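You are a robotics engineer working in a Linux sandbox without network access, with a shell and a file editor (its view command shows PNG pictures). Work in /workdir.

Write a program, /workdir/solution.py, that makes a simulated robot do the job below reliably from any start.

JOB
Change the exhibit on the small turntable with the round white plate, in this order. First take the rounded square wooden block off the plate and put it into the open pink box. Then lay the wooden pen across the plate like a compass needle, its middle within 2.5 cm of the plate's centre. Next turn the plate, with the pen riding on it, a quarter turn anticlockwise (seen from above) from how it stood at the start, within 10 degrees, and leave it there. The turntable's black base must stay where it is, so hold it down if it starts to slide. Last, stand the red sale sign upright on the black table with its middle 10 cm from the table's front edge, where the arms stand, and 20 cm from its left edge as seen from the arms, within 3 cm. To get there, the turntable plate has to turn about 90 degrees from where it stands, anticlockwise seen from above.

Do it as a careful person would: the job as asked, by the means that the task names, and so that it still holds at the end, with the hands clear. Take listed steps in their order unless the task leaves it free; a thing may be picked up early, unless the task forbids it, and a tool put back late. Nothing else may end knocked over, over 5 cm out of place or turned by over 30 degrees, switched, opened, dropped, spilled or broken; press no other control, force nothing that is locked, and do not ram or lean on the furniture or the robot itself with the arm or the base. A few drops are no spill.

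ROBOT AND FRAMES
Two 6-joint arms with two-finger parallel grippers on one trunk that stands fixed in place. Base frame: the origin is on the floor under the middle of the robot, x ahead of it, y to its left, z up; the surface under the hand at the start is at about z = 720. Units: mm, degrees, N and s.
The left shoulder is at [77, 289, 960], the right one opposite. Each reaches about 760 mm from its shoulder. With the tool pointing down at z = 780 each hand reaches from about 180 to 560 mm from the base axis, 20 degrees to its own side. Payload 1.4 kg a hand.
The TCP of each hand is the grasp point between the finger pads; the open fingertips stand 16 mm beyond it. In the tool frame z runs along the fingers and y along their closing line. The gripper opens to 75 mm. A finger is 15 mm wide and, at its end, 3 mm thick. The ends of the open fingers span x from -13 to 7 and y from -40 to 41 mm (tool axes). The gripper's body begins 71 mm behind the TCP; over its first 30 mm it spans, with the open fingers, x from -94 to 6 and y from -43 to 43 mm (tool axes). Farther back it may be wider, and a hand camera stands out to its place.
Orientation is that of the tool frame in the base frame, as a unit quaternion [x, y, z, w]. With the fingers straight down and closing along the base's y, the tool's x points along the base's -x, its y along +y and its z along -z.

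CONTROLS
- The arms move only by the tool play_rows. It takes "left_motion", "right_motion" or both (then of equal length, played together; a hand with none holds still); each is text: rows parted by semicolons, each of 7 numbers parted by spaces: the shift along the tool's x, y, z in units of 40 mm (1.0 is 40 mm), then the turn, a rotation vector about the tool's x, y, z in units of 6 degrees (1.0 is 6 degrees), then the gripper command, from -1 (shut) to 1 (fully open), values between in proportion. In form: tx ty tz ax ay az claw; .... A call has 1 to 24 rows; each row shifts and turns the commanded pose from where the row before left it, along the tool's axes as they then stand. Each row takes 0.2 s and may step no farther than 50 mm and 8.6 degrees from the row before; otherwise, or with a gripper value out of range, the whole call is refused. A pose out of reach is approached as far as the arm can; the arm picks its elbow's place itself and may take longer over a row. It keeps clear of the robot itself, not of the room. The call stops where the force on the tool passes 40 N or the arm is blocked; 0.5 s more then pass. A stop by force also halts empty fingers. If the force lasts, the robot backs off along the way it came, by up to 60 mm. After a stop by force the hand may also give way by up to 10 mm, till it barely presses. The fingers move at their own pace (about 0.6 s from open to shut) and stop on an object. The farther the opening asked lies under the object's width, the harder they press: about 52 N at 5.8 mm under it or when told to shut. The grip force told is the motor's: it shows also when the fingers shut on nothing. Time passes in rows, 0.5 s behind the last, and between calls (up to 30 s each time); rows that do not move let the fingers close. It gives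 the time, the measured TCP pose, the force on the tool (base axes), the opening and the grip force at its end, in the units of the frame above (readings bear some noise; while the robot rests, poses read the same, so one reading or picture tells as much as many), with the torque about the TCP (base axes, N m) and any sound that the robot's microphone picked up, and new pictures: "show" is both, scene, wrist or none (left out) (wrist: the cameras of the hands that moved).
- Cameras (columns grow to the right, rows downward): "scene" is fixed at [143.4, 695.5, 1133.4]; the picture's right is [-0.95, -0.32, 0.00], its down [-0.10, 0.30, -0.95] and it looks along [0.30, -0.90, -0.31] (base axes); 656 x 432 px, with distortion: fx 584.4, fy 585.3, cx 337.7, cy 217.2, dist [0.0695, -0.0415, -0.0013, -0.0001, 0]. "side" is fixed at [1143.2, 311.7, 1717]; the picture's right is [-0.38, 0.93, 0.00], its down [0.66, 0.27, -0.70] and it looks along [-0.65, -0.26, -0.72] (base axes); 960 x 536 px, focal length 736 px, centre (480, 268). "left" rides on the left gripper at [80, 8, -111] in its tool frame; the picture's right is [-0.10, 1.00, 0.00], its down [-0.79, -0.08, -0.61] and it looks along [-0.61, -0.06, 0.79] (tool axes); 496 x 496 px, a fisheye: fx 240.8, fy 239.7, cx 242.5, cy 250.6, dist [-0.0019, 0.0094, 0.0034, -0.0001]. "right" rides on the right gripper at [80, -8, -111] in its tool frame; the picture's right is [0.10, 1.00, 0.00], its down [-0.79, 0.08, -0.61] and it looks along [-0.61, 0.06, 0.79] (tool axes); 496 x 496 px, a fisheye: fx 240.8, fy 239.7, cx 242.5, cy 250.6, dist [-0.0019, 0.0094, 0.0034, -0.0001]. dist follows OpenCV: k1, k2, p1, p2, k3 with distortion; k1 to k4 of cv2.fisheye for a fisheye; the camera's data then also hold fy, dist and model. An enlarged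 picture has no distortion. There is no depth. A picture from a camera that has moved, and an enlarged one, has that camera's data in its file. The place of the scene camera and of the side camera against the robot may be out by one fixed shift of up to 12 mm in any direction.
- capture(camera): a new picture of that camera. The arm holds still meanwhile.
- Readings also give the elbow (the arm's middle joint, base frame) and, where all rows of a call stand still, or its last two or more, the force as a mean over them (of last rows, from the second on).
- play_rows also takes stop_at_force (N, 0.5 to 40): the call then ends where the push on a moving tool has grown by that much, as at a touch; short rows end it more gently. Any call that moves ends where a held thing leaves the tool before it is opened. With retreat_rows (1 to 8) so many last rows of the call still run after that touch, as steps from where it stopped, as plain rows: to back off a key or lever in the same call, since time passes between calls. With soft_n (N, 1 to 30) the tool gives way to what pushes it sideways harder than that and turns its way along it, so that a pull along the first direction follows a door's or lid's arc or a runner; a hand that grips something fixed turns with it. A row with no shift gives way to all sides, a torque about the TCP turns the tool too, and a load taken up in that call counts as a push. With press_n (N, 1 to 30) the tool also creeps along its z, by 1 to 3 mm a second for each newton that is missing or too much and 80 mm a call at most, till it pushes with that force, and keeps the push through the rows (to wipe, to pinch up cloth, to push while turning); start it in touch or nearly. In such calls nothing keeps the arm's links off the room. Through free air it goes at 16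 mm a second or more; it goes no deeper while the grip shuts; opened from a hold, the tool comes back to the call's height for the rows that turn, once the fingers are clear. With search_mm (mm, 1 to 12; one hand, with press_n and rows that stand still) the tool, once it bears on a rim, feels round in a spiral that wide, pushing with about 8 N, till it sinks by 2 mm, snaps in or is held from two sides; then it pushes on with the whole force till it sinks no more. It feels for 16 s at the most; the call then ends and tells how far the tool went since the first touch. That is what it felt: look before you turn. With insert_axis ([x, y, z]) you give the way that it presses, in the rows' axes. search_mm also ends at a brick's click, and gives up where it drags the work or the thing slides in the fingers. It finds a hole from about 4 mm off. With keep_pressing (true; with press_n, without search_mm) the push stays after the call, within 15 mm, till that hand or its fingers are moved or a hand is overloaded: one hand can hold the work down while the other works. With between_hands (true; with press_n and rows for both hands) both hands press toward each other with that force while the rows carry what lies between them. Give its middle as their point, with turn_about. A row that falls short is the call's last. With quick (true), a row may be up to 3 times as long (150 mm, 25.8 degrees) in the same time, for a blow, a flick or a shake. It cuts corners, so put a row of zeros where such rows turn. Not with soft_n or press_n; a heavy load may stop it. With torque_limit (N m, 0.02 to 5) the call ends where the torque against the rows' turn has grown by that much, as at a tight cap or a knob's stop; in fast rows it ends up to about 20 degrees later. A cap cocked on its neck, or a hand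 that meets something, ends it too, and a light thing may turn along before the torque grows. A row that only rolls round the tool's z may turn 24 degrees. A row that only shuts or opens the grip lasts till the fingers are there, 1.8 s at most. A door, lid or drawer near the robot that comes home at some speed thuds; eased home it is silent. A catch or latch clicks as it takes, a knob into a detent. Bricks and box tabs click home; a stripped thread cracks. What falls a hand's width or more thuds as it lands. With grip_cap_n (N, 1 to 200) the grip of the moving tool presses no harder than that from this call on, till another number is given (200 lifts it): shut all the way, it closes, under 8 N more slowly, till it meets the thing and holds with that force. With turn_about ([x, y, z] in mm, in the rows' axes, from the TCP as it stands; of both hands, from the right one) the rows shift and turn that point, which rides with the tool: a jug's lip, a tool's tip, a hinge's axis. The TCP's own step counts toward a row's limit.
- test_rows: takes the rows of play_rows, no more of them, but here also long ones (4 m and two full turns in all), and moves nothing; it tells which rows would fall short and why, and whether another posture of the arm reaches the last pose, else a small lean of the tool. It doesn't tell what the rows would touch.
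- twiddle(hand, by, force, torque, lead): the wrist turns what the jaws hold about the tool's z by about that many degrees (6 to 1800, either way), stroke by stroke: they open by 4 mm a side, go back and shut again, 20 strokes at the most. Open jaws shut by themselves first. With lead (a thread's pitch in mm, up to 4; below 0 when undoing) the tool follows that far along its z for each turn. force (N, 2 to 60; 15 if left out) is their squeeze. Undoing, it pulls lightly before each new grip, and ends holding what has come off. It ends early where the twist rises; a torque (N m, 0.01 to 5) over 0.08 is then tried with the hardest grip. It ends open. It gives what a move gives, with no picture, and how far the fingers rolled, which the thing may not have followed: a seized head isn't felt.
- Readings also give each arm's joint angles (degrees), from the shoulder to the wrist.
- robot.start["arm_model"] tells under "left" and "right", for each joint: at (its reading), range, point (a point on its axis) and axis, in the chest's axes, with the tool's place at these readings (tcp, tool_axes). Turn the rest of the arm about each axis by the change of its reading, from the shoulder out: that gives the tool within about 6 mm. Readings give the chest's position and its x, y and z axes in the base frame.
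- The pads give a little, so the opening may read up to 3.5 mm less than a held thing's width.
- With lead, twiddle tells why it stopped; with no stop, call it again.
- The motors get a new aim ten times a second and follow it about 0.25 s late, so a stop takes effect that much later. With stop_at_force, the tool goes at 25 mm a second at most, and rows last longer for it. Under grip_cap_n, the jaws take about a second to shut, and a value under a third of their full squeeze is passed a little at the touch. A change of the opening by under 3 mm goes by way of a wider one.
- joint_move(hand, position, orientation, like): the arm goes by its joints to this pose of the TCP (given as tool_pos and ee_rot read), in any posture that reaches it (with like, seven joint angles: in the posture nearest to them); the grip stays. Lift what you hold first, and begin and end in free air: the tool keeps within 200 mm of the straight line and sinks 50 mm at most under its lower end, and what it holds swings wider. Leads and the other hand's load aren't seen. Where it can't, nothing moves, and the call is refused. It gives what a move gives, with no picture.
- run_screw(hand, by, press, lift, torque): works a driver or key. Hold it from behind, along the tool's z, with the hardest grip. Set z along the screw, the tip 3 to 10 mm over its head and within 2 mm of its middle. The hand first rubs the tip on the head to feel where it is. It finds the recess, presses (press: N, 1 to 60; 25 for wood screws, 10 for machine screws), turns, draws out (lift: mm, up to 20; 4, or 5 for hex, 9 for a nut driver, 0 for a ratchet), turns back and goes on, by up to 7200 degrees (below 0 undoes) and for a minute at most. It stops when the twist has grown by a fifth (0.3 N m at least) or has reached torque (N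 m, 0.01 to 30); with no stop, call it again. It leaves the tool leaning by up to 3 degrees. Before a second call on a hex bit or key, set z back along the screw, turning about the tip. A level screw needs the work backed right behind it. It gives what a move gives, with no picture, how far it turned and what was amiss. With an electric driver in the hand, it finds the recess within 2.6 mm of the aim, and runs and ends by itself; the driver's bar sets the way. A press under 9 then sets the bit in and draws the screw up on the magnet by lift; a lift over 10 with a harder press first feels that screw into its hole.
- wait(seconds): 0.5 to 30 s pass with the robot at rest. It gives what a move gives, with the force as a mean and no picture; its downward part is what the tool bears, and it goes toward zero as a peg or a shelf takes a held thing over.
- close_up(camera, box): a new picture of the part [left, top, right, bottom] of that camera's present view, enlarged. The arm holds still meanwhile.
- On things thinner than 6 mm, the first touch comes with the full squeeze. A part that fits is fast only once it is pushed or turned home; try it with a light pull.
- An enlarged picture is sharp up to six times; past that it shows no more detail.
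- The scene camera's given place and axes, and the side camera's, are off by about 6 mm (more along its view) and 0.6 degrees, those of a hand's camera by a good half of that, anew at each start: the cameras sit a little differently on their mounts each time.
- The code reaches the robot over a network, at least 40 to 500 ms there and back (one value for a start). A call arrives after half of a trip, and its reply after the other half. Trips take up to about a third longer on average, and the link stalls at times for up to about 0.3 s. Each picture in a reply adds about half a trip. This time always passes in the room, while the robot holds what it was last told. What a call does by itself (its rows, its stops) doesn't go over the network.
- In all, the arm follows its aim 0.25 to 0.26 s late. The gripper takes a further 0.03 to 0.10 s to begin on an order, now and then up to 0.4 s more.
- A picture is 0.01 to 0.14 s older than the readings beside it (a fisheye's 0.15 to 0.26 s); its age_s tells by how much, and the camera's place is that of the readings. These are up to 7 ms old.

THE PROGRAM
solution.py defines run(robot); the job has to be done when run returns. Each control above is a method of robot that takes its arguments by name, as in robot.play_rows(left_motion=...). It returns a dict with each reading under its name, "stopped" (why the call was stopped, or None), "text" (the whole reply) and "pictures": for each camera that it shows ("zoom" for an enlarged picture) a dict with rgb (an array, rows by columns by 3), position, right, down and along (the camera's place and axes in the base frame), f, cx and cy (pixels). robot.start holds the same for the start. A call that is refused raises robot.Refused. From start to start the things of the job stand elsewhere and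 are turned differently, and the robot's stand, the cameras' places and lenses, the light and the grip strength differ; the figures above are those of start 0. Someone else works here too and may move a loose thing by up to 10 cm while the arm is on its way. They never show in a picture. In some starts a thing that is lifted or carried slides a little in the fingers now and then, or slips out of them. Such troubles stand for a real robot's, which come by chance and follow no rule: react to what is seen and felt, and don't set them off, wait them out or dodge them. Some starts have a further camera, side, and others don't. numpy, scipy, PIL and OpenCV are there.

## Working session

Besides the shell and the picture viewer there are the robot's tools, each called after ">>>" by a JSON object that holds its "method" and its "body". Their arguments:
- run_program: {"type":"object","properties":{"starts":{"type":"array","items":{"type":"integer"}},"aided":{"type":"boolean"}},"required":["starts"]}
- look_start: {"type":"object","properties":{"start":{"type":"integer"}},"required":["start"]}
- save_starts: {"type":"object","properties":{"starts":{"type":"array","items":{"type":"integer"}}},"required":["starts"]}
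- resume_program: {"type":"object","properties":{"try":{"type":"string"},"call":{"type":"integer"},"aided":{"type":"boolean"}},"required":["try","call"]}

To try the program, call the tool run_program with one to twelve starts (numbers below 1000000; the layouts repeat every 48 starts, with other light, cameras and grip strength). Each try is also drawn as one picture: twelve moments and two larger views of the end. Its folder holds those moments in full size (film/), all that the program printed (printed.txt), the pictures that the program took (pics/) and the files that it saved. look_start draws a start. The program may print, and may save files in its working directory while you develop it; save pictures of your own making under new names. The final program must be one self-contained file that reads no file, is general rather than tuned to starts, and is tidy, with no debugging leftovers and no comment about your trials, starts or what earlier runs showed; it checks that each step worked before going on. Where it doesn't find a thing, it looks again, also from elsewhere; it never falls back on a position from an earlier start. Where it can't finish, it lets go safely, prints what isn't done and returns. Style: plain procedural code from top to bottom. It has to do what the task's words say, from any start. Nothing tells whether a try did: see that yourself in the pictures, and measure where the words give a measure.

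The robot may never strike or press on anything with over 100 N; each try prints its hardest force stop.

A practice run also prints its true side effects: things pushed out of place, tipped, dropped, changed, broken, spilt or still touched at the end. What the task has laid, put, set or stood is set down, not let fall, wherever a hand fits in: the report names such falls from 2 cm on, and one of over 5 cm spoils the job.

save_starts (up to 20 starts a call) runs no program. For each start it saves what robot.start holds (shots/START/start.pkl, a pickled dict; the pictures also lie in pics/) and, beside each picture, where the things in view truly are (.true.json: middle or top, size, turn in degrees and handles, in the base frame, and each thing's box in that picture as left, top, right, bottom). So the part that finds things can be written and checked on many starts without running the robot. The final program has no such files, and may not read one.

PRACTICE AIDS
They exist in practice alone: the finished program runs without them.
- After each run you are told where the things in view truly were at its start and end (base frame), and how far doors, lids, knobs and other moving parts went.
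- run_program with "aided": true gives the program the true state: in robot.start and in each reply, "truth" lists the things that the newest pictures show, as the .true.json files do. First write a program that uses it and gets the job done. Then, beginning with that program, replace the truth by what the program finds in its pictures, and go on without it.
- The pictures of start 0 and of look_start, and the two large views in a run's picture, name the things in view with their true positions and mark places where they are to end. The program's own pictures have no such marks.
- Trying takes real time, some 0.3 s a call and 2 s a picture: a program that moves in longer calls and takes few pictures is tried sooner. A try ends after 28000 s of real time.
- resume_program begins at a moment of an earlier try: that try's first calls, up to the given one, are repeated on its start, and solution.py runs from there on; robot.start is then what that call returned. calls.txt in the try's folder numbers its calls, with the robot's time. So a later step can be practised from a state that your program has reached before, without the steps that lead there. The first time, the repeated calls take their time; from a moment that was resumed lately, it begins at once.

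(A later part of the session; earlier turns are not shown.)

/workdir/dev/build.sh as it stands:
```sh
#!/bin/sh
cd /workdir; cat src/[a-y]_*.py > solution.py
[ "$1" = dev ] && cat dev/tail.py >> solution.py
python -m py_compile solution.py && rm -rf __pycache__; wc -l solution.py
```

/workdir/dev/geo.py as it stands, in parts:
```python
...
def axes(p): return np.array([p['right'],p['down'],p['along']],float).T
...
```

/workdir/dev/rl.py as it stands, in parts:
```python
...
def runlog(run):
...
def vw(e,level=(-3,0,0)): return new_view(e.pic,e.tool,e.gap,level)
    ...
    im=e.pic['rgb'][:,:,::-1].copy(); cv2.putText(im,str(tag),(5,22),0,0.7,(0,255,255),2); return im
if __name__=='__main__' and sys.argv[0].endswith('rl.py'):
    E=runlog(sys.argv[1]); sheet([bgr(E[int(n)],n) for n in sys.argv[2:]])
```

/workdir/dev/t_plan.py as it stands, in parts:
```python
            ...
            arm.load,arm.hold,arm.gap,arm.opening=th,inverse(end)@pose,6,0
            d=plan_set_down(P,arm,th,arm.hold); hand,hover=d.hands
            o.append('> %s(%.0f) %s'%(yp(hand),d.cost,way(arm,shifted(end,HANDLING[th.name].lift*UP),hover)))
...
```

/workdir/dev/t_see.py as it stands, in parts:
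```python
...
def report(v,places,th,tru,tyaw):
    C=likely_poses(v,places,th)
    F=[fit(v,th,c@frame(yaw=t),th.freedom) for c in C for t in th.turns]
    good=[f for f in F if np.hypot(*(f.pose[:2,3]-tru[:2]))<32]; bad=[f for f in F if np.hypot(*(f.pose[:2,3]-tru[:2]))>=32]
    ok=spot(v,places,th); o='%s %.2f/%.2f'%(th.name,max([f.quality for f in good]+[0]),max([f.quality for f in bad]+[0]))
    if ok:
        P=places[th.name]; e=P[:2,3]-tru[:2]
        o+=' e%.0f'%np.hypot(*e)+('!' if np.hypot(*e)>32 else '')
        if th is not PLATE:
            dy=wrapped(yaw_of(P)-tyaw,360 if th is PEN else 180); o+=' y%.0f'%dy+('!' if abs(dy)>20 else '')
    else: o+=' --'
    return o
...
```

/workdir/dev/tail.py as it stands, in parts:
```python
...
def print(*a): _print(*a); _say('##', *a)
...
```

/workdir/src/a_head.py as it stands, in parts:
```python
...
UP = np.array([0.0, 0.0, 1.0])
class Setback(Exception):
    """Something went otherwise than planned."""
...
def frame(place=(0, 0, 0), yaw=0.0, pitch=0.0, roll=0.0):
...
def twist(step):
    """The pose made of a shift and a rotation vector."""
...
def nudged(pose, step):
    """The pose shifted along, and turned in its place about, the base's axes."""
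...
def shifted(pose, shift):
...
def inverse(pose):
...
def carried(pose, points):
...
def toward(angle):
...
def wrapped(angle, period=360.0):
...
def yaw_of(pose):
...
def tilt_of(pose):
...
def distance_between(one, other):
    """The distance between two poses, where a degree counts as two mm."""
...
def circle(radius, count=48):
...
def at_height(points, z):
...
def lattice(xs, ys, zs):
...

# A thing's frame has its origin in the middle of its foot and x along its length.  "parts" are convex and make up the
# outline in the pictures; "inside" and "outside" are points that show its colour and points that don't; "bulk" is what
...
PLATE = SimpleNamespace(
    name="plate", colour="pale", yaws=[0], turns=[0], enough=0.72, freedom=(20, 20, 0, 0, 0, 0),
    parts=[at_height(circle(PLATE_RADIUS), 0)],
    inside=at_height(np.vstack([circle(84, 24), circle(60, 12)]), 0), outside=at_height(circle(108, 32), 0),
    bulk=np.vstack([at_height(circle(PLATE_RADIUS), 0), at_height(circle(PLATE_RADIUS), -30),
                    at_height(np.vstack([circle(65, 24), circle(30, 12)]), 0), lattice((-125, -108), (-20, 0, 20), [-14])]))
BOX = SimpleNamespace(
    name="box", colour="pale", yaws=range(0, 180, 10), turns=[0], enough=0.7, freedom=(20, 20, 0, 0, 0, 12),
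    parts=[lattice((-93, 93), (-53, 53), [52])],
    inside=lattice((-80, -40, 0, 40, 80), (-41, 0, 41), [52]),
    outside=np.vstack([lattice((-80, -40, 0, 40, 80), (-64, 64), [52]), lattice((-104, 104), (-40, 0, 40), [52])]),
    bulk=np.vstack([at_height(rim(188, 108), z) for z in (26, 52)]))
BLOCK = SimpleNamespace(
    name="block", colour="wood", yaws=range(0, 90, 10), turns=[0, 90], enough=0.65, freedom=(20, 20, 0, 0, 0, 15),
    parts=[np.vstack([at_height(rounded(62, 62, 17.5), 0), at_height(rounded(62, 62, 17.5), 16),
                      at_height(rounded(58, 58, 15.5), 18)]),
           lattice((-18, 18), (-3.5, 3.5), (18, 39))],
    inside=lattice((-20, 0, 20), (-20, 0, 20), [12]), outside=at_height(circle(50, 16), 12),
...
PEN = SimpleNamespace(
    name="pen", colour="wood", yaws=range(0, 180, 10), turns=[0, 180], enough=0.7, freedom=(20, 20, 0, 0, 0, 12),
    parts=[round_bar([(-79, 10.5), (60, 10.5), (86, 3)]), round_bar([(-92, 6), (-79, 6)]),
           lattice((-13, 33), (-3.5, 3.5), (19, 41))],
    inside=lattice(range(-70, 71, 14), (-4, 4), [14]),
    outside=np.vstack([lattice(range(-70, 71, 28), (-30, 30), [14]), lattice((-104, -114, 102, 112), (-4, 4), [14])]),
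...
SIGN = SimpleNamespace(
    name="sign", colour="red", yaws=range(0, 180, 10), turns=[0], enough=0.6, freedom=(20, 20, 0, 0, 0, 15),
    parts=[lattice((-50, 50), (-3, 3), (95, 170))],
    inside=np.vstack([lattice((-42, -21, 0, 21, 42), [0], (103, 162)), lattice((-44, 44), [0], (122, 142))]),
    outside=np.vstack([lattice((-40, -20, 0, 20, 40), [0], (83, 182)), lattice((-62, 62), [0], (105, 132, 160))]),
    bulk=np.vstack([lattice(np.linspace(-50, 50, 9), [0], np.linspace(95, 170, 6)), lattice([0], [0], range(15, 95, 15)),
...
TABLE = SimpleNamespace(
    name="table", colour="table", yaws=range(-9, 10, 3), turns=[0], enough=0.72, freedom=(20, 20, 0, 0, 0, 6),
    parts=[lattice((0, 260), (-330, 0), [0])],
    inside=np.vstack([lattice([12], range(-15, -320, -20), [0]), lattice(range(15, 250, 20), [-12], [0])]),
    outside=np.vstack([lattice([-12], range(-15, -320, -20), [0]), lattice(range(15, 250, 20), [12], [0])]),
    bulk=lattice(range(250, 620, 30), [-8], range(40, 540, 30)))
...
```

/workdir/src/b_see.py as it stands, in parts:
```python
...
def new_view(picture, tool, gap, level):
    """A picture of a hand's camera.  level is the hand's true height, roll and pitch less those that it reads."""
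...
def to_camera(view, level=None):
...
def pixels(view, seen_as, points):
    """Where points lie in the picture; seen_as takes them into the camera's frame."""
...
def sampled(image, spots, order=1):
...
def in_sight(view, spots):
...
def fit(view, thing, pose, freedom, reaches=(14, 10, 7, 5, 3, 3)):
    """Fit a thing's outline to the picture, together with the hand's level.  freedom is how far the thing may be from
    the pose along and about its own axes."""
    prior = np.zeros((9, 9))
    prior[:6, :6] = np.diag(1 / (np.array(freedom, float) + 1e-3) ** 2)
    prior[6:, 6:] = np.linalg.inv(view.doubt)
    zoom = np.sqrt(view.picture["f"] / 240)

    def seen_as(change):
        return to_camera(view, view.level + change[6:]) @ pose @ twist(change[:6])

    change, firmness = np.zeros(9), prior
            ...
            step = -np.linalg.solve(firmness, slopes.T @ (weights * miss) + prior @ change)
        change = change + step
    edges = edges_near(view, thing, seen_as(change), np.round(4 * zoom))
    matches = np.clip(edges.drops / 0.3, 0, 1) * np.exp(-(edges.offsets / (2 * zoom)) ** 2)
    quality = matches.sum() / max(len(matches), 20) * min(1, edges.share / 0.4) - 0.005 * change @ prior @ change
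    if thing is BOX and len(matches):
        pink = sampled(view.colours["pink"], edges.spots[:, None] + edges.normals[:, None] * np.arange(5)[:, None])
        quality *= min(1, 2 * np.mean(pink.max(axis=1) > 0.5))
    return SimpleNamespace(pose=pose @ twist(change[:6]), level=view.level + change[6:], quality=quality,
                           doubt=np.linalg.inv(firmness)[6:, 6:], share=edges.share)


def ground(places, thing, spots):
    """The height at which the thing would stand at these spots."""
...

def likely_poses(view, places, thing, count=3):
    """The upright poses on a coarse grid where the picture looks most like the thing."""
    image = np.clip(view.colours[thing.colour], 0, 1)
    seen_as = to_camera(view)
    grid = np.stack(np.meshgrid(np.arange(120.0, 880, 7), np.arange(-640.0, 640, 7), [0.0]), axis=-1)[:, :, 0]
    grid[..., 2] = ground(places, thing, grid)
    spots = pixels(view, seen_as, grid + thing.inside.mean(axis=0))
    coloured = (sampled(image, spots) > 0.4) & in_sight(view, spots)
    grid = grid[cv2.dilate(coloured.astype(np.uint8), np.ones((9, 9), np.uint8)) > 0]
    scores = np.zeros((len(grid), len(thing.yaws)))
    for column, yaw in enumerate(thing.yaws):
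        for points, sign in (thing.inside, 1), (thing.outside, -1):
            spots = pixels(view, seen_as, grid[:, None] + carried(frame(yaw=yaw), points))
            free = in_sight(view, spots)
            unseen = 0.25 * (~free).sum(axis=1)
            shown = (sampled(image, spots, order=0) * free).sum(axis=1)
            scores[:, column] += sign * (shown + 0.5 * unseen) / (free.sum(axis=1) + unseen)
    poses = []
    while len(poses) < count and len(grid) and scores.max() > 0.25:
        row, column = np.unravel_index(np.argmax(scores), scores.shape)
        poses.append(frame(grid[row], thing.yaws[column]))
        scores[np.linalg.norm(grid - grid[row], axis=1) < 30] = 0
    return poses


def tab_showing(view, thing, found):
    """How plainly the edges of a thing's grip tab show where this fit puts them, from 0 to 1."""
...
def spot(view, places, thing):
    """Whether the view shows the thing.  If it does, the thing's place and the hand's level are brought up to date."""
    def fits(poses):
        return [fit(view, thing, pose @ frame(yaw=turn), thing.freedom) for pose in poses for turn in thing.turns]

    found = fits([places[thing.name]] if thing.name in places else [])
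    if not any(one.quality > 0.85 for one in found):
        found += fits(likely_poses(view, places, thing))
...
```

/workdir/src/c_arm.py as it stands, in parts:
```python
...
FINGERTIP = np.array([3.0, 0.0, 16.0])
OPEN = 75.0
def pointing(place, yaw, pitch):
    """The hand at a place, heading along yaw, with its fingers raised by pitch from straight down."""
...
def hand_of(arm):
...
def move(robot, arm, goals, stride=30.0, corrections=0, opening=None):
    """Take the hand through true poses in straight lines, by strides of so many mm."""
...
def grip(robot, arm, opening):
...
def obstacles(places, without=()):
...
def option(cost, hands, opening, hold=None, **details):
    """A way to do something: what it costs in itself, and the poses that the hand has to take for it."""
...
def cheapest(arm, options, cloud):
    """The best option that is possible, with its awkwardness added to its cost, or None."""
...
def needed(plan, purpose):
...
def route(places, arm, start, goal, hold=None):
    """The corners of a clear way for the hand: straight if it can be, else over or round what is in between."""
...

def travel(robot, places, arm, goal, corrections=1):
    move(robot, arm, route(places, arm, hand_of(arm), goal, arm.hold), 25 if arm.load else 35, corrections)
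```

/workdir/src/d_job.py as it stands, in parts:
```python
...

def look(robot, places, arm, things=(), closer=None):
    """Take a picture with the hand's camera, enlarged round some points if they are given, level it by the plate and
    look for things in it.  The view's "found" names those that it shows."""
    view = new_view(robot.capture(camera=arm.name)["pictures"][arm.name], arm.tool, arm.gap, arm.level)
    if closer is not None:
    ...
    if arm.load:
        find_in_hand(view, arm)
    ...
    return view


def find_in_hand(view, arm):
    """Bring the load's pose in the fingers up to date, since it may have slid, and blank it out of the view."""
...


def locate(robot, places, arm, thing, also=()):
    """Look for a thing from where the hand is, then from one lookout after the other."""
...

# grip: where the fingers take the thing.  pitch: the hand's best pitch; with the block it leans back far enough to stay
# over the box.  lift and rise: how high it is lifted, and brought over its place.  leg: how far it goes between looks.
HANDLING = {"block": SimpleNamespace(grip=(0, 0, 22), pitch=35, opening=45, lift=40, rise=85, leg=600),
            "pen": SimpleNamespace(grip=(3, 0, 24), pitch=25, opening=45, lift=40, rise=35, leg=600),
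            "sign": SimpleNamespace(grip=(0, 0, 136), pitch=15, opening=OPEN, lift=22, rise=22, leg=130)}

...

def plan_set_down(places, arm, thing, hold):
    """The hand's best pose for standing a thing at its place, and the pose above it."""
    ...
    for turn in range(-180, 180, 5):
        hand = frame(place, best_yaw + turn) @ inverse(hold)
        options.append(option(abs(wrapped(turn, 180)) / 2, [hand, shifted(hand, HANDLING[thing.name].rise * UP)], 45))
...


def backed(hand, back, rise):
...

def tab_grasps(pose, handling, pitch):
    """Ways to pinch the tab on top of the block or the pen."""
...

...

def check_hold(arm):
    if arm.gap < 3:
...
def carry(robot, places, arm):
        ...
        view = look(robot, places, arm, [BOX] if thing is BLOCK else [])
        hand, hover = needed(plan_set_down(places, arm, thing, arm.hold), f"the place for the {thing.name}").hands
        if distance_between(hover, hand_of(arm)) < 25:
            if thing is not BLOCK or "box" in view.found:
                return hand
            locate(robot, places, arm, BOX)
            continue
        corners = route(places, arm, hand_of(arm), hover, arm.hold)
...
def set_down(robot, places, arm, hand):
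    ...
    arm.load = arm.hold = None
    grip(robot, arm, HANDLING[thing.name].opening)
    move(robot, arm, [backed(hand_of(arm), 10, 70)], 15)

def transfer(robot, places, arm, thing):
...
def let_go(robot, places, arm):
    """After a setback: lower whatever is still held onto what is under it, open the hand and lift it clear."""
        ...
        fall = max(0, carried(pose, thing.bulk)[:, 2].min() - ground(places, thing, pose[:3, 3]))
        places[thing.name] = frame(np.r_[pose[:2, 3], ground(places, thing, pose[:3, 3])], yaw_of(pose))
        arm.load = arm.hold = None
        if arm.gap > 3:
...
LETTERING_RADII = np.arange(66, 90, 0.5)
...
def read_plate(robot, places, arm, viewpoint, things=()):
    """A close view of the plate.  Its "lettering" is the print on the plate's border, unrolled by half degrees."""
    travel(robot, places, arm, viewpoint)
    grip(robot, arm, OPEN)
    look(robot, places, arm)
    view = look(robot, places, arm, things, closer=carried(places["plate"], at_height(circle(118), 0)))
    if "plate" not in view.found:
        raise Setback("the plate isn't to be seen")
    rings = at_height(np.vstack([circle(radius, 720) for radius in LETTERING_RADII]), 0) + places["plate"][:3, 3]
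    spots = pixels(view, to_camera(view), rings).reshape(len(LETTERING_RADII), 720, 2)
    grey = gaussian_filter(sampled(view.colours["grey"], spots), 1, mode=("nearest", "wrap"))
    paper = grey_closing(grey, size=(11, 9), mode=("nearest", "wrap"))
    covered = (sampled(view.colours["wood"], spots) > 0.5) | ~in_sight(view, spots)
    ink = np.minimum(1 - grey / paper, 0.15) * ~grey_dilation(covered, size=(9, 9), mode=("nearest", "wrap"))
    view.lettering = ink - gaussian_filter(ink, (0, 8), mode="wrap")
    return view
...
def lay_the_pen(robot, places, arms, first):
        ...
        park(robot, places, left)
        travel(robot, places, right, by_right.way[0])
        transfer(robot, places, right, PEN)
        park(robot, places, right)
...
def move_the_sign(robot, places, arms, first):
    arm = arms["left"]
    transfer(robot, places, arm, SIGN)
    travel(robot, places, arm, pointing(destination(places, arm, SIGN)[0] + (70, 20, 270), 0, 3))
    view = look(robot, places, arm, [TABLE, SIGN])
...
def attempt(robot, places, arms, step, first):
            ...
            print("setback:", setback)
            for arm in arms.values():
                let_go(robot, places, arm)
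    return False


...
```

```bash
cd /workdir; python - <<'E'
p='/workdir/src/a_head.py'; s=open(p).read()
s=s.replace("parts=[lattice((-93, 93), (-53, 53), [52])],","parts=[lattice((-95.2, 95.2), (-55.2, 55.2), [52])],")
s=s.replace('''    parts=[lattice((0, 260), (-330, 0), [0])],
    inside=np.vstack([lattice([12], range(-15, -320, -20), [0]), lattice(range(15, 250, 20), [-12], [0])]),
    outside=np.vstack([lattice([-12], range(-15, -320, -20), [0]), lattice(range(15, 250, 20), [12], [0])]),''','''    parts=[lattice((0, 190), (-190, 0), [0])],
    inside=np.vstack([lattice([12], range(-15, -190, -15), [0]), lattice(range(15, 190, 15), [-12], [0])]),
    outside=np.vstack([lattice([-12], range(-15, -190, -15), [0]), lattice(range(15, 190, 15), [12], [0])]),''')
s=s.replace('''# A thing's frame has its origin''','''def rest(pose=np.eye(4), grip=None, width=None):
    """A way that a thing can lie: its pose over its footprint, the point in the footprint's frame where the fingers
    take it, and its width there."""
    return SimpleNamespace(pose=pose, grip=grip, width=width)


def rest_of(thing, pose):
    return max(thing.rests, key=lambda one: one.pose[2, :3] @ pose[2, :3])


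def footprint(thing, pose):
    return pose @ inverse(rest_of(thing, pose).pose)


# A thing's frame has its origin''')
s=s.replace("enough=0.72, freedom=(20, 20, 0, 0, 0, 0),\n","enough=0.72, freedom=(20, 20, 0, 0, 0, 0), rests=[rest()],\n")
s=s.replace('''name="box", colour="pale", yaws=range(0, 180, 10), turns=[0], enough=0.7, freedom=(20, 20, 0, 0, 0, 12),\n''','''name="box", colour="pale", yaws=range(0, 180, 10), turns=[0], enough=0.7, freedom=(20, 20, 0, 0, 0, 12),\n    rests=[rest()],\n''')
s=s.replace('''enough=0.65, freedom=(20, 20, 0, 0, 0, 15),\n''','''enough=0.65, freedom=(20, 20, 0, 0, 0, 15),\n    rests=[rest(grip=(0, 0, 22), width=7)],\n''')
s=s.replace('''turns=[0, 180], enough=0.7, freedom=(20, 20, 0, 0, 0, 12),\n''','''turns=[0, 180], enough=0.7, freedom=(20, 20, 0, 0, 0, 12),
    rests=[rest(grip=(3, 0, 24), width=7)]
    + [rest(frame((0, 5 * side, 10.5), roll=103 * side) @ frame((0, 0, -10.5)), (-26, 4 * side, 2), 23) for side in (1, -1)],\n''')
s=s.replace('''enough=0.6, freedom=(20, 20, 0, 0, 0, 15),\n''','''enough=0.6, freedom=(20, 20, 0, 0, 0, 15),\n    rests=[rest(grip=(0, 0, 136), width=6)],\n''')
s=s.replace('''enough=0.72, freedom=(20, 20, 0, 0, 0, 6),\n''','''enough=0.72, freedom=(20, 20, 0, 0, 0, 6),\n    rests=[rest()],\n''')
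open(p,'w').write(s)

p='/workdir/src/b_see.py'; s=open(p).read()
s=s.replace('''    the pose along and about its own axes."""''','''    the pose, along and about its length, its side and the upright."""''')
s=s.replace('''    def seen_as(change):
        return to_camera(view, view.level + change[6:]) @ pose @ twist(change[:6])
''','''    axes = frame(pose[:3, 3], yaw_of(pose))
    lying = inverse(axes) @ pose

    def seen_as(change):
        return to_camera(view, view.level + change[6:]) @ axes @ twist(change[:6]) @ lying
''')
s=s.replace("return SimpleNamespace(pose=pose @ twist(change[:6]), level","return SimpleNamespace(pose=axes @ twist(change[:6]) @ lying, level")
s=s.replace("doubt=np.linalg.inv(firmness)[6:, 6:], share=edges.share)","doubt=np.linalg.inv(firmness)[6:, 6:] + np.diag([1.5, 0.3, 0.3]) ** 2, share=edges.share)")
s=s.replace('''        return [fit(view, thing, pose @ frame(yaw=turn), thing.freedom) for pose in poses for turn in thing.turns]

    found = fits([places[thing.name]] if thing.name in places else [])
''','''        return [fit(view, thing, pose @ frame(yaw=turn) @ lie.pose, thing.freedom)
                for pose in poses for turn in thing.turns for lie in thing.rests]

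    found = fits([standing(places, thing, places[thing.name])] if thing.name in places else [])
''')
s=s.replace('''def likely_poses(''','''def standing(places, thing, pose):
    """The level footprint under a thing."""
    place = footprint(thing, pose)[:3, 3]
    return frame((*place[:2], ground(places, thing, place)), yaw_of(pose))


def likely_poses(''')
open(p,'w').write(s)

p='/workdir/src/d_job.py'; s=open(p).read()
i=s.index("def look("); j=s.index("def find_in_hand(")
s=s[:i]+'''def look(robot, places, arm, things=()):
    """Take a picture with the hand's camera, level it by the plate and look for things in it.  The view's "found"
    names those that it shows."""
    view = new_view(robot.capture(camera=arm.name)["pictures"][arm.name], arm.tool, arm.gap, arm.level)
    if arm.load:
        find_in_hand(view, arm)
    view.found = [thing.name for thing in (PLATE, *things) if spot(view, places, thing)]
    arm.level = view.level
    return view


'''+s[j:]
s=s.replace('''# grip: where the fingers take the thing.  pitch: the hand's best pitch; with the block it leans back far enough to stay
# over the box.  lift and rise: how high it is lifted, and brought over its place.  leg: how far it goes between looks.
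HANDLING = {"block": SimpleNamespace(grip=(0, 0, 22), pitch=35, opening=45, lift=40, rise=85, leg=600),
            "pen": SimpleNamespace(grip=(3, 0, 24), pitch=25, opening=45, lift=40, rise=35, leg=600),
            "sign": SimpleNamespace(grip=(0, 0, 136), pitch=15, opening=OPEN, lift=22, rise=22, leg=130)}''','''# pitch: the hand's best pitch; with the block it leans back far enough to stay over the box.  lift and rise: how high
# the thing is lifted, and brought over its place.  leg: how far it goes between looks.
HANDLING = {"block": SimpleNamespace(pitch=35, lift=40, rise=85, leg=600),
            "pen": SimpleNamespace(pitch=25, lift=40, rise=35, leg=600),
            "sign": SimpleNamespace(pitch=15, lift=22, rise=22, leg=130)}''')
s=s.replace('''def plan_set_down(places, arm, thing, hold):''','''def plan_set_down(places, arm, thing, hold, lie):''')
s=s.replace("hand = frame(place, best_yaw + turn) @ inverse(hold)","hand = frame(place, best_yaw + turn) @ lie.pose @ inverse(hold)")
i=s.index("def tab_grasps("); j=s.index("def check_hold(")
s=s[:i]+'''def pinches(point, length_yaw, width, pitch):
    """Ways to pinch the block or the pen with the fingertips at a point."""
    for yaw in length_yaw, length_yaw + 180:
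        hand = pointing(point, yaw, pitch) @ frame(-FINGERTIP)
        hover = backed(hand, 25, 50)
        for cost, play in (0, 44), (4, 31), (15, 18):
            yield option(cost, [hand, hover], min(width + play, OPEN), way=[hover, shifted(hand, 25 * UP), hand, hand])


def board_grasps(point, length_yaw, width, pitch):
    """Ways to take the sign by its board.  A far sign can only be reached askew: the hand then goes a little to the
    side, and comes back while the fingers shut and swing the board in between them."""
    for skew in range(-55, 56, 5):
        for yaw in length_yaw + skew, length_yaw + 180 + skew:
            end = pointing(point - 10 * np.sin(np.radians(pitch)) * toward(yaw), yaw, pitch)
            start = shifted(end, 25 * np.sin(np.radians(skew)) * toward(yaw + 90))
            hover = backed(start, 75, 25)
            yield option(1.2 * abs(skew), [start, shifted(end, HANDLING["sign"].lift * UP), hover], OPEN,
                         way=[hover, backed(start, 55, 10), start, end])


def plan_grasp(places, arm, thing):
    """The best grasp from which the thing can also be set down at its place, or None."""
    pose = places[thing.name]
    lie = rest_of(thing, pose)
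    point = carried(footprint(thing, pose), lie.grip)
    options = []
    for pitch in range(0, 86 if thing is SIGN else 46, 5):
        grasps = list((board_grasps if thing is SIGN else pinches)(point, yaw_of(pose), lie.width, pitch))
        delivery = plan_set_down(places, arm, thing, hold_in(grasps[0].way[-1], pose), lie)
        for grasp in grasps if delivery else []:
            grasp.cost += 0.6 * abs(pitch - HANDLING[thing.name].pitch) + delivery.cost
            grasp.cost += min(distance_between(grasp.way[0], hand_of(arm)) / 8, 8)
            options.append(grasp)
    return cheapest(arm, options, obstacles(places, without=[thing.name]))


def hold_in(hand, pose):
    """A thing's pose in the tool frame, once the shutting fingers have brought it into line."""
    return inverse(hand) @ nudged(pose, np.r_[0, 0, 0, 0, 0, wrapped(yaw_of(hand) - yaw_of(pose), 180)])


def pick_up(robot, places, arm, thing):
    """Go to a thing, see that it is still there, take it and lift it clear."""
    for _ in range(6):
        grasp = needed(plan_grasp(places, arm, thing), f"the {thing.name}")
        hover, near, start, end = grasp.way
        if distance_between(hover, hand_of(arm)) < 30:
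            break
        travel(robot, places, arm, hover)
        locate(robot, places, arm, thing)
    else:
        raise Setback(f"the {thing.name} doesn't stay in one place")
    move(robot, arm, [near], 20, 1, grasp.opening)
    move(robot, arm, [start], 10, 2)
    if thing is SIGN:
        move(robot, arm, [end], 2, opening=6)
    grip(robot, arm, 0)
    if abs(arm.gap - rest_of(thing, places[thing.name]).width - 2) > 5.5:
        raise Setback(f"the fingers missed the {thing.name}")
    arm.load, arm.hold = thing, hold_in(hand_of(arm), places.pop(thing.name))
    move(robot, arm, [shifted(hand_of(arm), HANDLING[thing.name].lift * UP)], 10, 1)


'''+s[j:]
s=s.replace('''        hand, hover = needed(plan_set_down(places, arm, thing, arm.hold), f"the place for the {thing.name}").hands
''','''        lie = rest_of(thing, hand_of(arm) @ arm.hold)
        hand, hover = needed(plan_set_down(places, arm, thing, arm.hold, lie), f"the place for the {thing.name}").hands
''')
s=s.replace('''    grip(robot, arm, HANDLING[thing.name].opening)
    move(robot, arm, [backed(hand_of(arm), 10, 70)], 15)''','''    grip(robot, arm, OPEN if thing is SIGN else arm.gap + 30)
    move(robot, arm, [backed(hand_of(arm), 10, 70)], 15)''')
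s=s.replace('''        places[thing.name] = frame(np.r_[pose[:2, 3], ground(places, thing, pose[:3, 3])], yaw_of(pose))
''','''        places[thing.name] = standing(places, thing, pose)
''')
s=s.replace('''    travel(robot, places, arm, viewpoint)
    grip(robot, arm, OPEN)
    look(robot, places, arm)
    view = look(robot, places, arm, things, closer=carried(places["plate"], at_height(circle(118), 0)))
    if "plate" not in view.found:
        raise Setback("the plate isn't to be seen")
    rings = at_height(np.vstack([circle(radius, 720) for radius in LETTERING_RADII]), 0) + places["plate"][:3, 3]
    spots = pixels(view, to_camera(view), rings).reshape(len(LETTERING_RADII), 720, 2)
    grey = gaussian_filter(sampled(view.colours["grey"], spots), 1, mode=("nearest", "wrap"))
    paper = grey_closing(grey, size=(11, 9), mode=("nearest", "wrap"))
    covered = (sampled(view.colours["wood"], spots) > 0.5) | ~in_sight(view, spots)
''','''    travel(robot, places, arm, viewpoint)
    view = look(robot, places, arm, things)
    if "plate" not in view.found:
        raise Setback("the plate isn't to be seen")
    rings = np.array([at_height(circle(radius, 720), 0) for radius in LETTERING_RADII]) + places["plate"][:3, 3]
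    border = np.clip(pixels(view, to_camera(view), rings[-1]), 0, np.array(view.free.shape[::-1]) - 1)
    box = [int(value) for value in (*border.min(axis=0), *border.max(axis=0))]
    close = new_view(robot.close_up(camera=arm.name, box=box)["pictures"]["zoom"], arm.tool, arm.gap, view.level)
    spots = pixels(close, to_camera(close), rings)
    grey = gaussian_filter(sampled(close.colours["grey"], spots), 1, mode=("nearest", "wrap"))
    paper = grey_closing(grey, size=(11, 9), mode=("nearest", "wrap"))
    covered = (sampled(close.colours["wood"], spots) > 0.5) | ~in_sight(close, spots)
''')
s=s.replace('''    locate(robot, places, arm, BOX)
    transfer(robot, places, arm, BLOCK)''','''    if "box" not in places:
        locate(robot, places, arm, BOX)
    locate(robot, places, arm, BLOCK)
    transfer(robot, places, arm, BLOCK)''')
s=s.replace('''        travel(robot, places, right, by_right.way[0])
''','')
s=s.replace('''    transfer(robot, places, arm, SIGN)
''','''    locate(robot, places, arm, SIGN)
    transfer(robot, places, arm, SIGN)
''')
s=s.replace('''            for arm in arms.values():
                let_go(robot, places, arm)
''','''            for arm in arms.values():
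                if arm.load or hand_of(arm)[2, 3] < 930:
                    let_go(robot, places, arm)
''')
open(p,'w').write(s)
p='/workdir/src/c_arm.py'; s=open(p).read()
s=s.replace('''    move(robot, arm, route(places, arm, hand_of(arm), goal, arm.hold), 25 if arm.load else 35, corrections)''','''    move(robot, arm, route(places, arm, hand_of(arm), goal, arm.hold), 25 if arm.load else 35, corrections, opening)''')
s=s.replace("def travel(robot, places, arm, goal, corrections=1):","def travel(robot, places, arm, goal, corrections=1, opening=None):")
open(p,'w').write(s)
p='/workdir/dev/t_plan.py'; s=open(p).read()
s=s.replace("plan_set_down(P,arm,th,arm.hold)","plan_set_down(P,arm,th,arm.hold,th.rests[0])")
open(p,'w').write(s)
E
cat > dev/t1.py <<'E'
exec(open('/workdir/dev/rl.py').read().replace("__name__=='__main__'","False"))
E=runlog('010_start0')
for n,things in ((4,[TABLE,PEN]),(6,[TABLE]),(13,[TABLE]),(17,[TABLE]),(21,[BLOCK]),(25,[BLOCK]),(27,[BLOCK]),(43,[BOX,BLOCK]),(45,[BOX,BLOCK]),(49,[PEN]),(53,[PEN]),(55,[PEN]),(66,[PEN])):
    v=vw(E[n]); P={}; o=[]
    for th in [PLATE]+things:
        ok=spot(v,P,th); o.append('%s q%.2f'%(th.name,v.quality)+(' %s y%.0f t%.0f'%(P[th.name][:2,3],yaw_of(P[th.name]),tilt_of(P[th.name])) if ok else '')+' %s'%v.level)
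        if ok and th in (PEN,BLOCK):
            F=[fit(v,th,standing(P,th,P[th.name])@frame(yaw=t)@r.pose,th.freedom) for t in th.turns for r in th.rests]
            o.append(' '.join('%.2f/%.2f'%(f.quality,tab_showing(v,th,f)) for f in F))
    print(n,' | '.join(o[1:]))
E
python dev/t1.py
```

```text
4 table q0.90 [211.6 362.6] y1 t0 [-0.8  0.4  1.3] | pen q0.98 [472.2 128.3] y2 t0 [-0.8  0.4  1.3] | 0.98/1.00 0.79/0.80 0.77/0.75 0.93/1.00 0.74/0.78 0.73/0.78
6 table q0.66 [-3.6  2.7  1.2]
13 table q0.82 [210.4 358.1] y0 t0 [-2.2  1.2  0.9]
17 table q0.80 [214.  365.4] y1 t0 [-1.3  0.1  1.2]
21 block q0.83 [430.7 -73.3] y89 t0 [-1.4  1.8  0.6] | 0.91/0.91 0.89/0.84
25 block q0.87 [434.8 -59.2] y92 t0 [ 0.  -1.8  1.9] | 0.90/0.91 0.85/0.92
27 block q0.87 [427.1 -54.8] y88 t0 [-1.1 -2.7  1. ] | 0.91/0.96 0.89/0.74
43 box q0.89 [ 354.8 -354.1] y155 t0 [-1.9 -1.5  2.7] | block q0.91 [ 351.2 -355. ] y-1 t0 [-0.2 -1.6  2.7] | 0.95/0.98 0.92/0.50
45 box q0.93 [ 351.3 -350. ] y155 t0 [-1.6 -1.8  2.1] | block q0.87 [ 346.9 -352.4] y-1 t0 [-0.3 -1.8  2.2] | 0.90/0.96 0.90/0.63
49 pen q0.92 [476.2 132. ] y1 t0 [-0.4  0.4  1.4] | 0.92/1.00 0.79/1.00 0.61/0.90 0.78/1.00 0.58/0.86 0.62/1.00
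53 pen q0.94 [446.7 177. ] y22 t103 [-1.6  1.6  1. ] | 0.84/0.87 0.94/0.95 0.66/0.92 0.74/0.77 0.55/0.88 0.66/0.74
55 pen q0.93 [449.3 180. ] y22 t103 [-0.9  1.6  1.1] | 0.83/0.83 0.93/0.98 0.65/0.75 0.75/0.70 0.56/0.84 0.66/0.79
66 pen q0.93 [450.9 177.3] y22 t103 [-1.5  1.7  0.9] | 0.83/0.86 0.93/0.98 0.64/0.93 0.75/0.75 0.55/0.91 0.66/0.80
```

```bash
cd /workdir; dev/build.sh dev; python dev/t_plan.py 0 31 26
```

```text
1031 solution.py
0  -43/25 r1(0) | block r   90/20(24) r1(0) >   -5/20(0) r1(0) | pen l    0/25(13) r1(0) >  -43/25(5) r3(0) | sign l  -85/65(44) r2(2) >  -90/65(0) r2(0) 2s
31  -43/25 r1(0) | block r   90/ 5(34) r1(0) >  -10/ 5(0) r1(0) | pen l    0/25(13) r1(0) >  -43/25(5) r3(0) | sign l  -40/75(110) r1(0) >  -85/75(3) r2(7) 2s
26  -47/25 r1(0) | block r   90/10(31) r1(0) >   -4/10(0) r1(0) | pen r    0/ 5(26) r1(0) >  -47/ 5(6) r3(0) | sign l  -75/75(63) r2(0) >  -90/75(0) r2(6) 2s
```

>>> {"method": "run_program", "body": {"starts": [0,31,26], "aided": true}}

```text
start 0: the program ran to its end; ended at 179 s after 114 calls; force stops 0; side effects: none; picture: runs/011_start0/film.png
truly, at the start (base frame, mm): wooden soap bar middle [430.0, -60.0, 782.0], turned -90.0 degrees; gift box top [357.0, -353.0, 724.0], turned 156.0 degrees; wooden pen middle [468.0, 128.0, 741.0], turned 0.0 degrees; show turntable top top [430.0, -50.0, 762.0], turned -90.0 degrees; turntable plate middle [430.0, -50.0, 758.0], turned to 0.0 degrees (shut 0.0, open 360.0); sale sign middle [600.0, -12.0, 805.0], turned -90.0 degrees; display table front strip top [355.0, -300.0, 720.0], turned -90.0 degrees; show turntable middle [411.0, -50.0, 736.0], turned -90.0 degrees; gift box middle [357.0, -353.0, 746.0], turned 156.0 degrees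; turntable key middle [318.0, -50.0, 745.0], slid to -0.0 (shut 0.0, open 3.0); near case latch middle [683.0, -324.0, 888.0], turned to 176.0 degrees (shut 0.0, open 176.0); wooden screwdriver middle [726.0, -445.0, 925.0], turned 180.0 degrees; large wooden spanner middle [737.0, -518.0, 931.0], turned 1.0 degrees
truly, at the end (base frame, mm): wooden soap bar middle [355.0, -355.0, 743.0], turned -180.0 degrees; gift box top [357.0, -353.0, 724.0], turned 156.0 degrees; wooden pen middle [426.0, -50.0, 783.0], turned 46.0 degrees; show turntable top top [430.0, -50.0, 762.0], turned 1.0 degrees; turntable plate middle [430.0, -50.0, 758.0], turned to 91.1 degrees (shut 0.0, open 360.0); sale sign middle [324.0, 170.0, 805.0], turned -88.0 degrees; display table front strip top [355.0, -300.0, 720.0], turned -90.0 degrees; show turntable middle [411.0, -50.0, 736.0], turned -90.0 degrees; gift box middle [357.0, -353.0, 746.0], turned 156.0 degrees; turntable key middle [318.0, -50.0, 745.0], slid to -0.0 (shut 0.0, open 3.0); near case latch middle [683.0, -324.0, 888.0], turned to 176.0 degrees (shut 0.0, open 176.0); near stay arm middle [538.0, -694.0, 982.0], turned to -0.0 degrees (shut -4.0, open 175.0)
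truly, parts that move: turntable plate turns from 0 (shut) to 360 (open) degrees: 0 at the start, -5.4 to 91.1 on the way, 91.1 at the end; turntable key slides from 0 (shut) to 3 (open) mm: -0 at the start, -0 to -0 on the way, -0 at the end; near case latch turns from 0 (shut) to 176 (open) degrees: 176 at the start, 176 to 176 on the way, 176 at the end; near stay arm turns from -4 (shut) to 175 (open) degrees: -0 at the start, -0 to -0 on the way, -0 at the end
the plate has turned by 0.0 0.0 degrees 2.9120420881193017
the plate has turned by 83.5 84.1 degrees 2.455809863377165
the plate has turned by 90.5 90.6 degrees 2.113987835418344
['plate', 'table', 'sign'] sign off by [ 9.2 -0.7 -0. ]
calls 114 pictures 31 cpu 10

start 31: the program ran to its end; ended at 164 s after 107 calls; force stops 0; side effects: none; picture: runs/011_start31/film.png
truly, at the start (base frame, mm): wooden soap bar middle [430.0, -60.0, 782.0], turned -90.0 degrees; gift box top [327.0, -398.0, 724.0], turned -111.0 degrees; wooden pen middle [463.0, 119.0, 741.0], turned 0.0 degrees; show turntable top top [430.0, -50.0, 762.0], turned -90.0 degrees; turntable plate middle [430.0, -50.0, 758.0], turned to 0.0 degrees (shut 0.0, open 360.0); sale sign middle [718.0, -37.0, 805.0], turned -90.0 degrees; display table front strip top [355.0, -300.0, 720.0], turned -90.0 degrees; show turntable middle [411.0, -50.0, 736.0], turned -90.0 degrees; turntable key middle [318.0, -50.0, 745.0], slid to -0.0 (shut 0.0, open 3.0); gift box middle [327.0, -398.0, 746.0], turned -111.0 degrees; near case latch middle [683.0, -324.0, 888.0], turned to 176.0 degrees (shut 0.0, open 176.0)
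truly, at the end (base frame, mm): wooden soap bar middle [329.0, -404.0, 743.0], turned -151.0 degrees; gift box top [328.0, -399.0, 724.0], turned -111.0 degrees; wooden pen middle [426.0, -52.0, 783.0], turned 34.0 degrees; show turntable top top [430.0, -50.0, 762.0], turned -2.0 degrees; turntable plate middle [430.0, -50.0, 758.0], turned to 88.4 degrees (shut 0.0, open 360.0); sale sign middle [322.0, 141.0, 805.0], turned -82.0 degrees; display table front strip top [355.0, -300.0, 720.0], turned -90.0 degrees; show turntable middle [411.0, -50.0, 736.0], turned -90.0 degrees; gift box middle [328.0, -399.0, 746.0], turned -111.0 degrees; turntable key middle [318.0, -50.0, 745.0], slid to -0.0 (shut 0.0, open 3.0); near case latch middle [683.0, -324.0, 888.0], turned to 176.0 degrees (shut 0.0, open 176.0); near stay arm middle [538.0, -694.0, 982.0], turned to -0.0 degrees (shut -4.0, open 175.0)
truly, parts that move: turntable plate turns from 0 (shut) to 360 (open) degrees: 0 at the start, -4.3 to 88.4 on the way, 88.4 at the end; turntable key slides from 0 (shut) to 3 (open) mm: -0 at the start, -0 to -0 on the way, -0 at the end; near case latch turns from 0 (shut) to 176 (open) degrees: 176 at the start, 176 to 176 on the way, 176 at the end; near stay arm turns from -4 (shut) to 175 (open) degrees: -0 at the start, -0 to -0 on the way, -0 at the end; far case latch turns from 0 (shut) to 176 (open) degrees: 176 at the start, 176 to 176 on the way, 176 at the end
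the plate has turned by 11.0 -0.1 degrees 2.612923718203596
the plate has turned by 78.0 79.1 degrees 2.5149971885375573
the plate has turned by 87.5 87.8 degrees 3.28892716099959
['plate', 'table', 'sign'] sign off by [  7.4 -30.4  -0. ]
calls 107 pictures 30 cpu 10

start 26: the program ran to its end; ended at 139 s after 121 calls; force stops 0; side effects: none; picture: runs/011_start26/film.png
truly, at the start (base frame, mm): wooden soap bar middle [430.0, -110.0, 782.0], turned -90.0 degrees; gift box top [333.0, -340.0, 724.0], turned 159.0 degrees; wooden pen middle [316.0, 102.0, 741.0], turned 0.0 degrees; show turntable top top [430.0, -100.0, 762.0], turned -90.0 degrees; turntable plate middle [430.0, -100.0, 758.0], turned to 0.0 degrees (shut 0.0, open 360.0); sale sign middle [641.0, -66.0, 805.0], turned -90.0 degrees; display table front strip top [355.0, -350.0, 720.0], turned -90.0 degrees; show turntable middle [411.0, -100.0, 736.0], turned -90.0 degrees; turntable key middle [318.0, -100.0, 745.0], slid to -0.0 (shut 0.0, open 3.0); gift box middle [333.0, -340.0, 746.0], turned 159.0 degrees; near case latch middle [683.0, -374.0, 888.0], turned to 176.0 degrees (shut 0.0, open 176.0)
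truly, at the end (base frame, mm): wooden soap bar middle [332.0, -346.0, 743.0], turned 172.0 degrees; gift box top [333.0, -344.0, 724.0], turned 159.0 degrees; wooden pen middle [436.0, -104.0, 783.0], turned -60.0 degrees; show turntable top top [430.0, -100.0, 762.0], turned -91.0 degrees; turntable plate middle [430.0, -100.0, 758.0], turned to -1.3 degrees (shut 0.0, open 360.0); sale sign middle [641.0, -66.0, 805.0], turned -90.0 degrees; display table front strip top [355.0, -350.0, 720.0], turned -90.0 degrees; show turntable middle [411.0, -100.0, 736.0], turned -90.0 degrees; turntable key middle [318.0, -100.0, 745.0], slid to -0.0 (shut 0.0, open 3.0); gift box middle [333.0, -344.0, 746.0], turned 159.0 degrees; near case latch middle [683.0, -374.0, 888.0], turned to 176.0 degrees (shut 0.0, open 176.0)
truly, parts that move: turntable plate turns from 0 (shut) to 360 (open) degrees: 0 at the start, -1.3 to 0 on the way, -1.3 at the end; turntable key slides from 0 (shut) to 3 (open) mm: -0 at the start, -0 to -0 on the way, -0 at the end; near case latch turns from 0 (shut) to 176 (open) degrees: 176 at the start, 176 to 176 on the way, 176 at the end
solution.py:1025: RuntimeWarning: invalid value encountered in arccos
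  _say('%d-%d' % (n + 1, _TRUE.get('n', 0)), arm.name[0], _stack(), len(goals), g[:3, 3].round().astype(int), 'y%.0f p%.0f' % (heading(np.cross(g[:3, 1], UP)), np.degrees(np.arccos(-g[2, 2]))), 'err', e[:3], '%.1f' % np.linalg.norm(e[3:]), 'gap', arm.gap, 'F', np.round(_LOG[-1][2][arm.name + '_wrist_force']).astype(int))
setback: the arm has no clear way to where it has to go
setback: the pen doesn't stay in one place
setback: the pen doesn't stay in one place
setback: the pen doesn't stay in one place
calls 121 pictures 39 cpu 13
```

```bash
cd /workdir; ls runs
```

```text
004_start0
005_start0
006_start0
007_start31
007_start44
008_start0
008_start3
008_start31
009_start0
010_start0
011_start0
011_start26
011_start31
```

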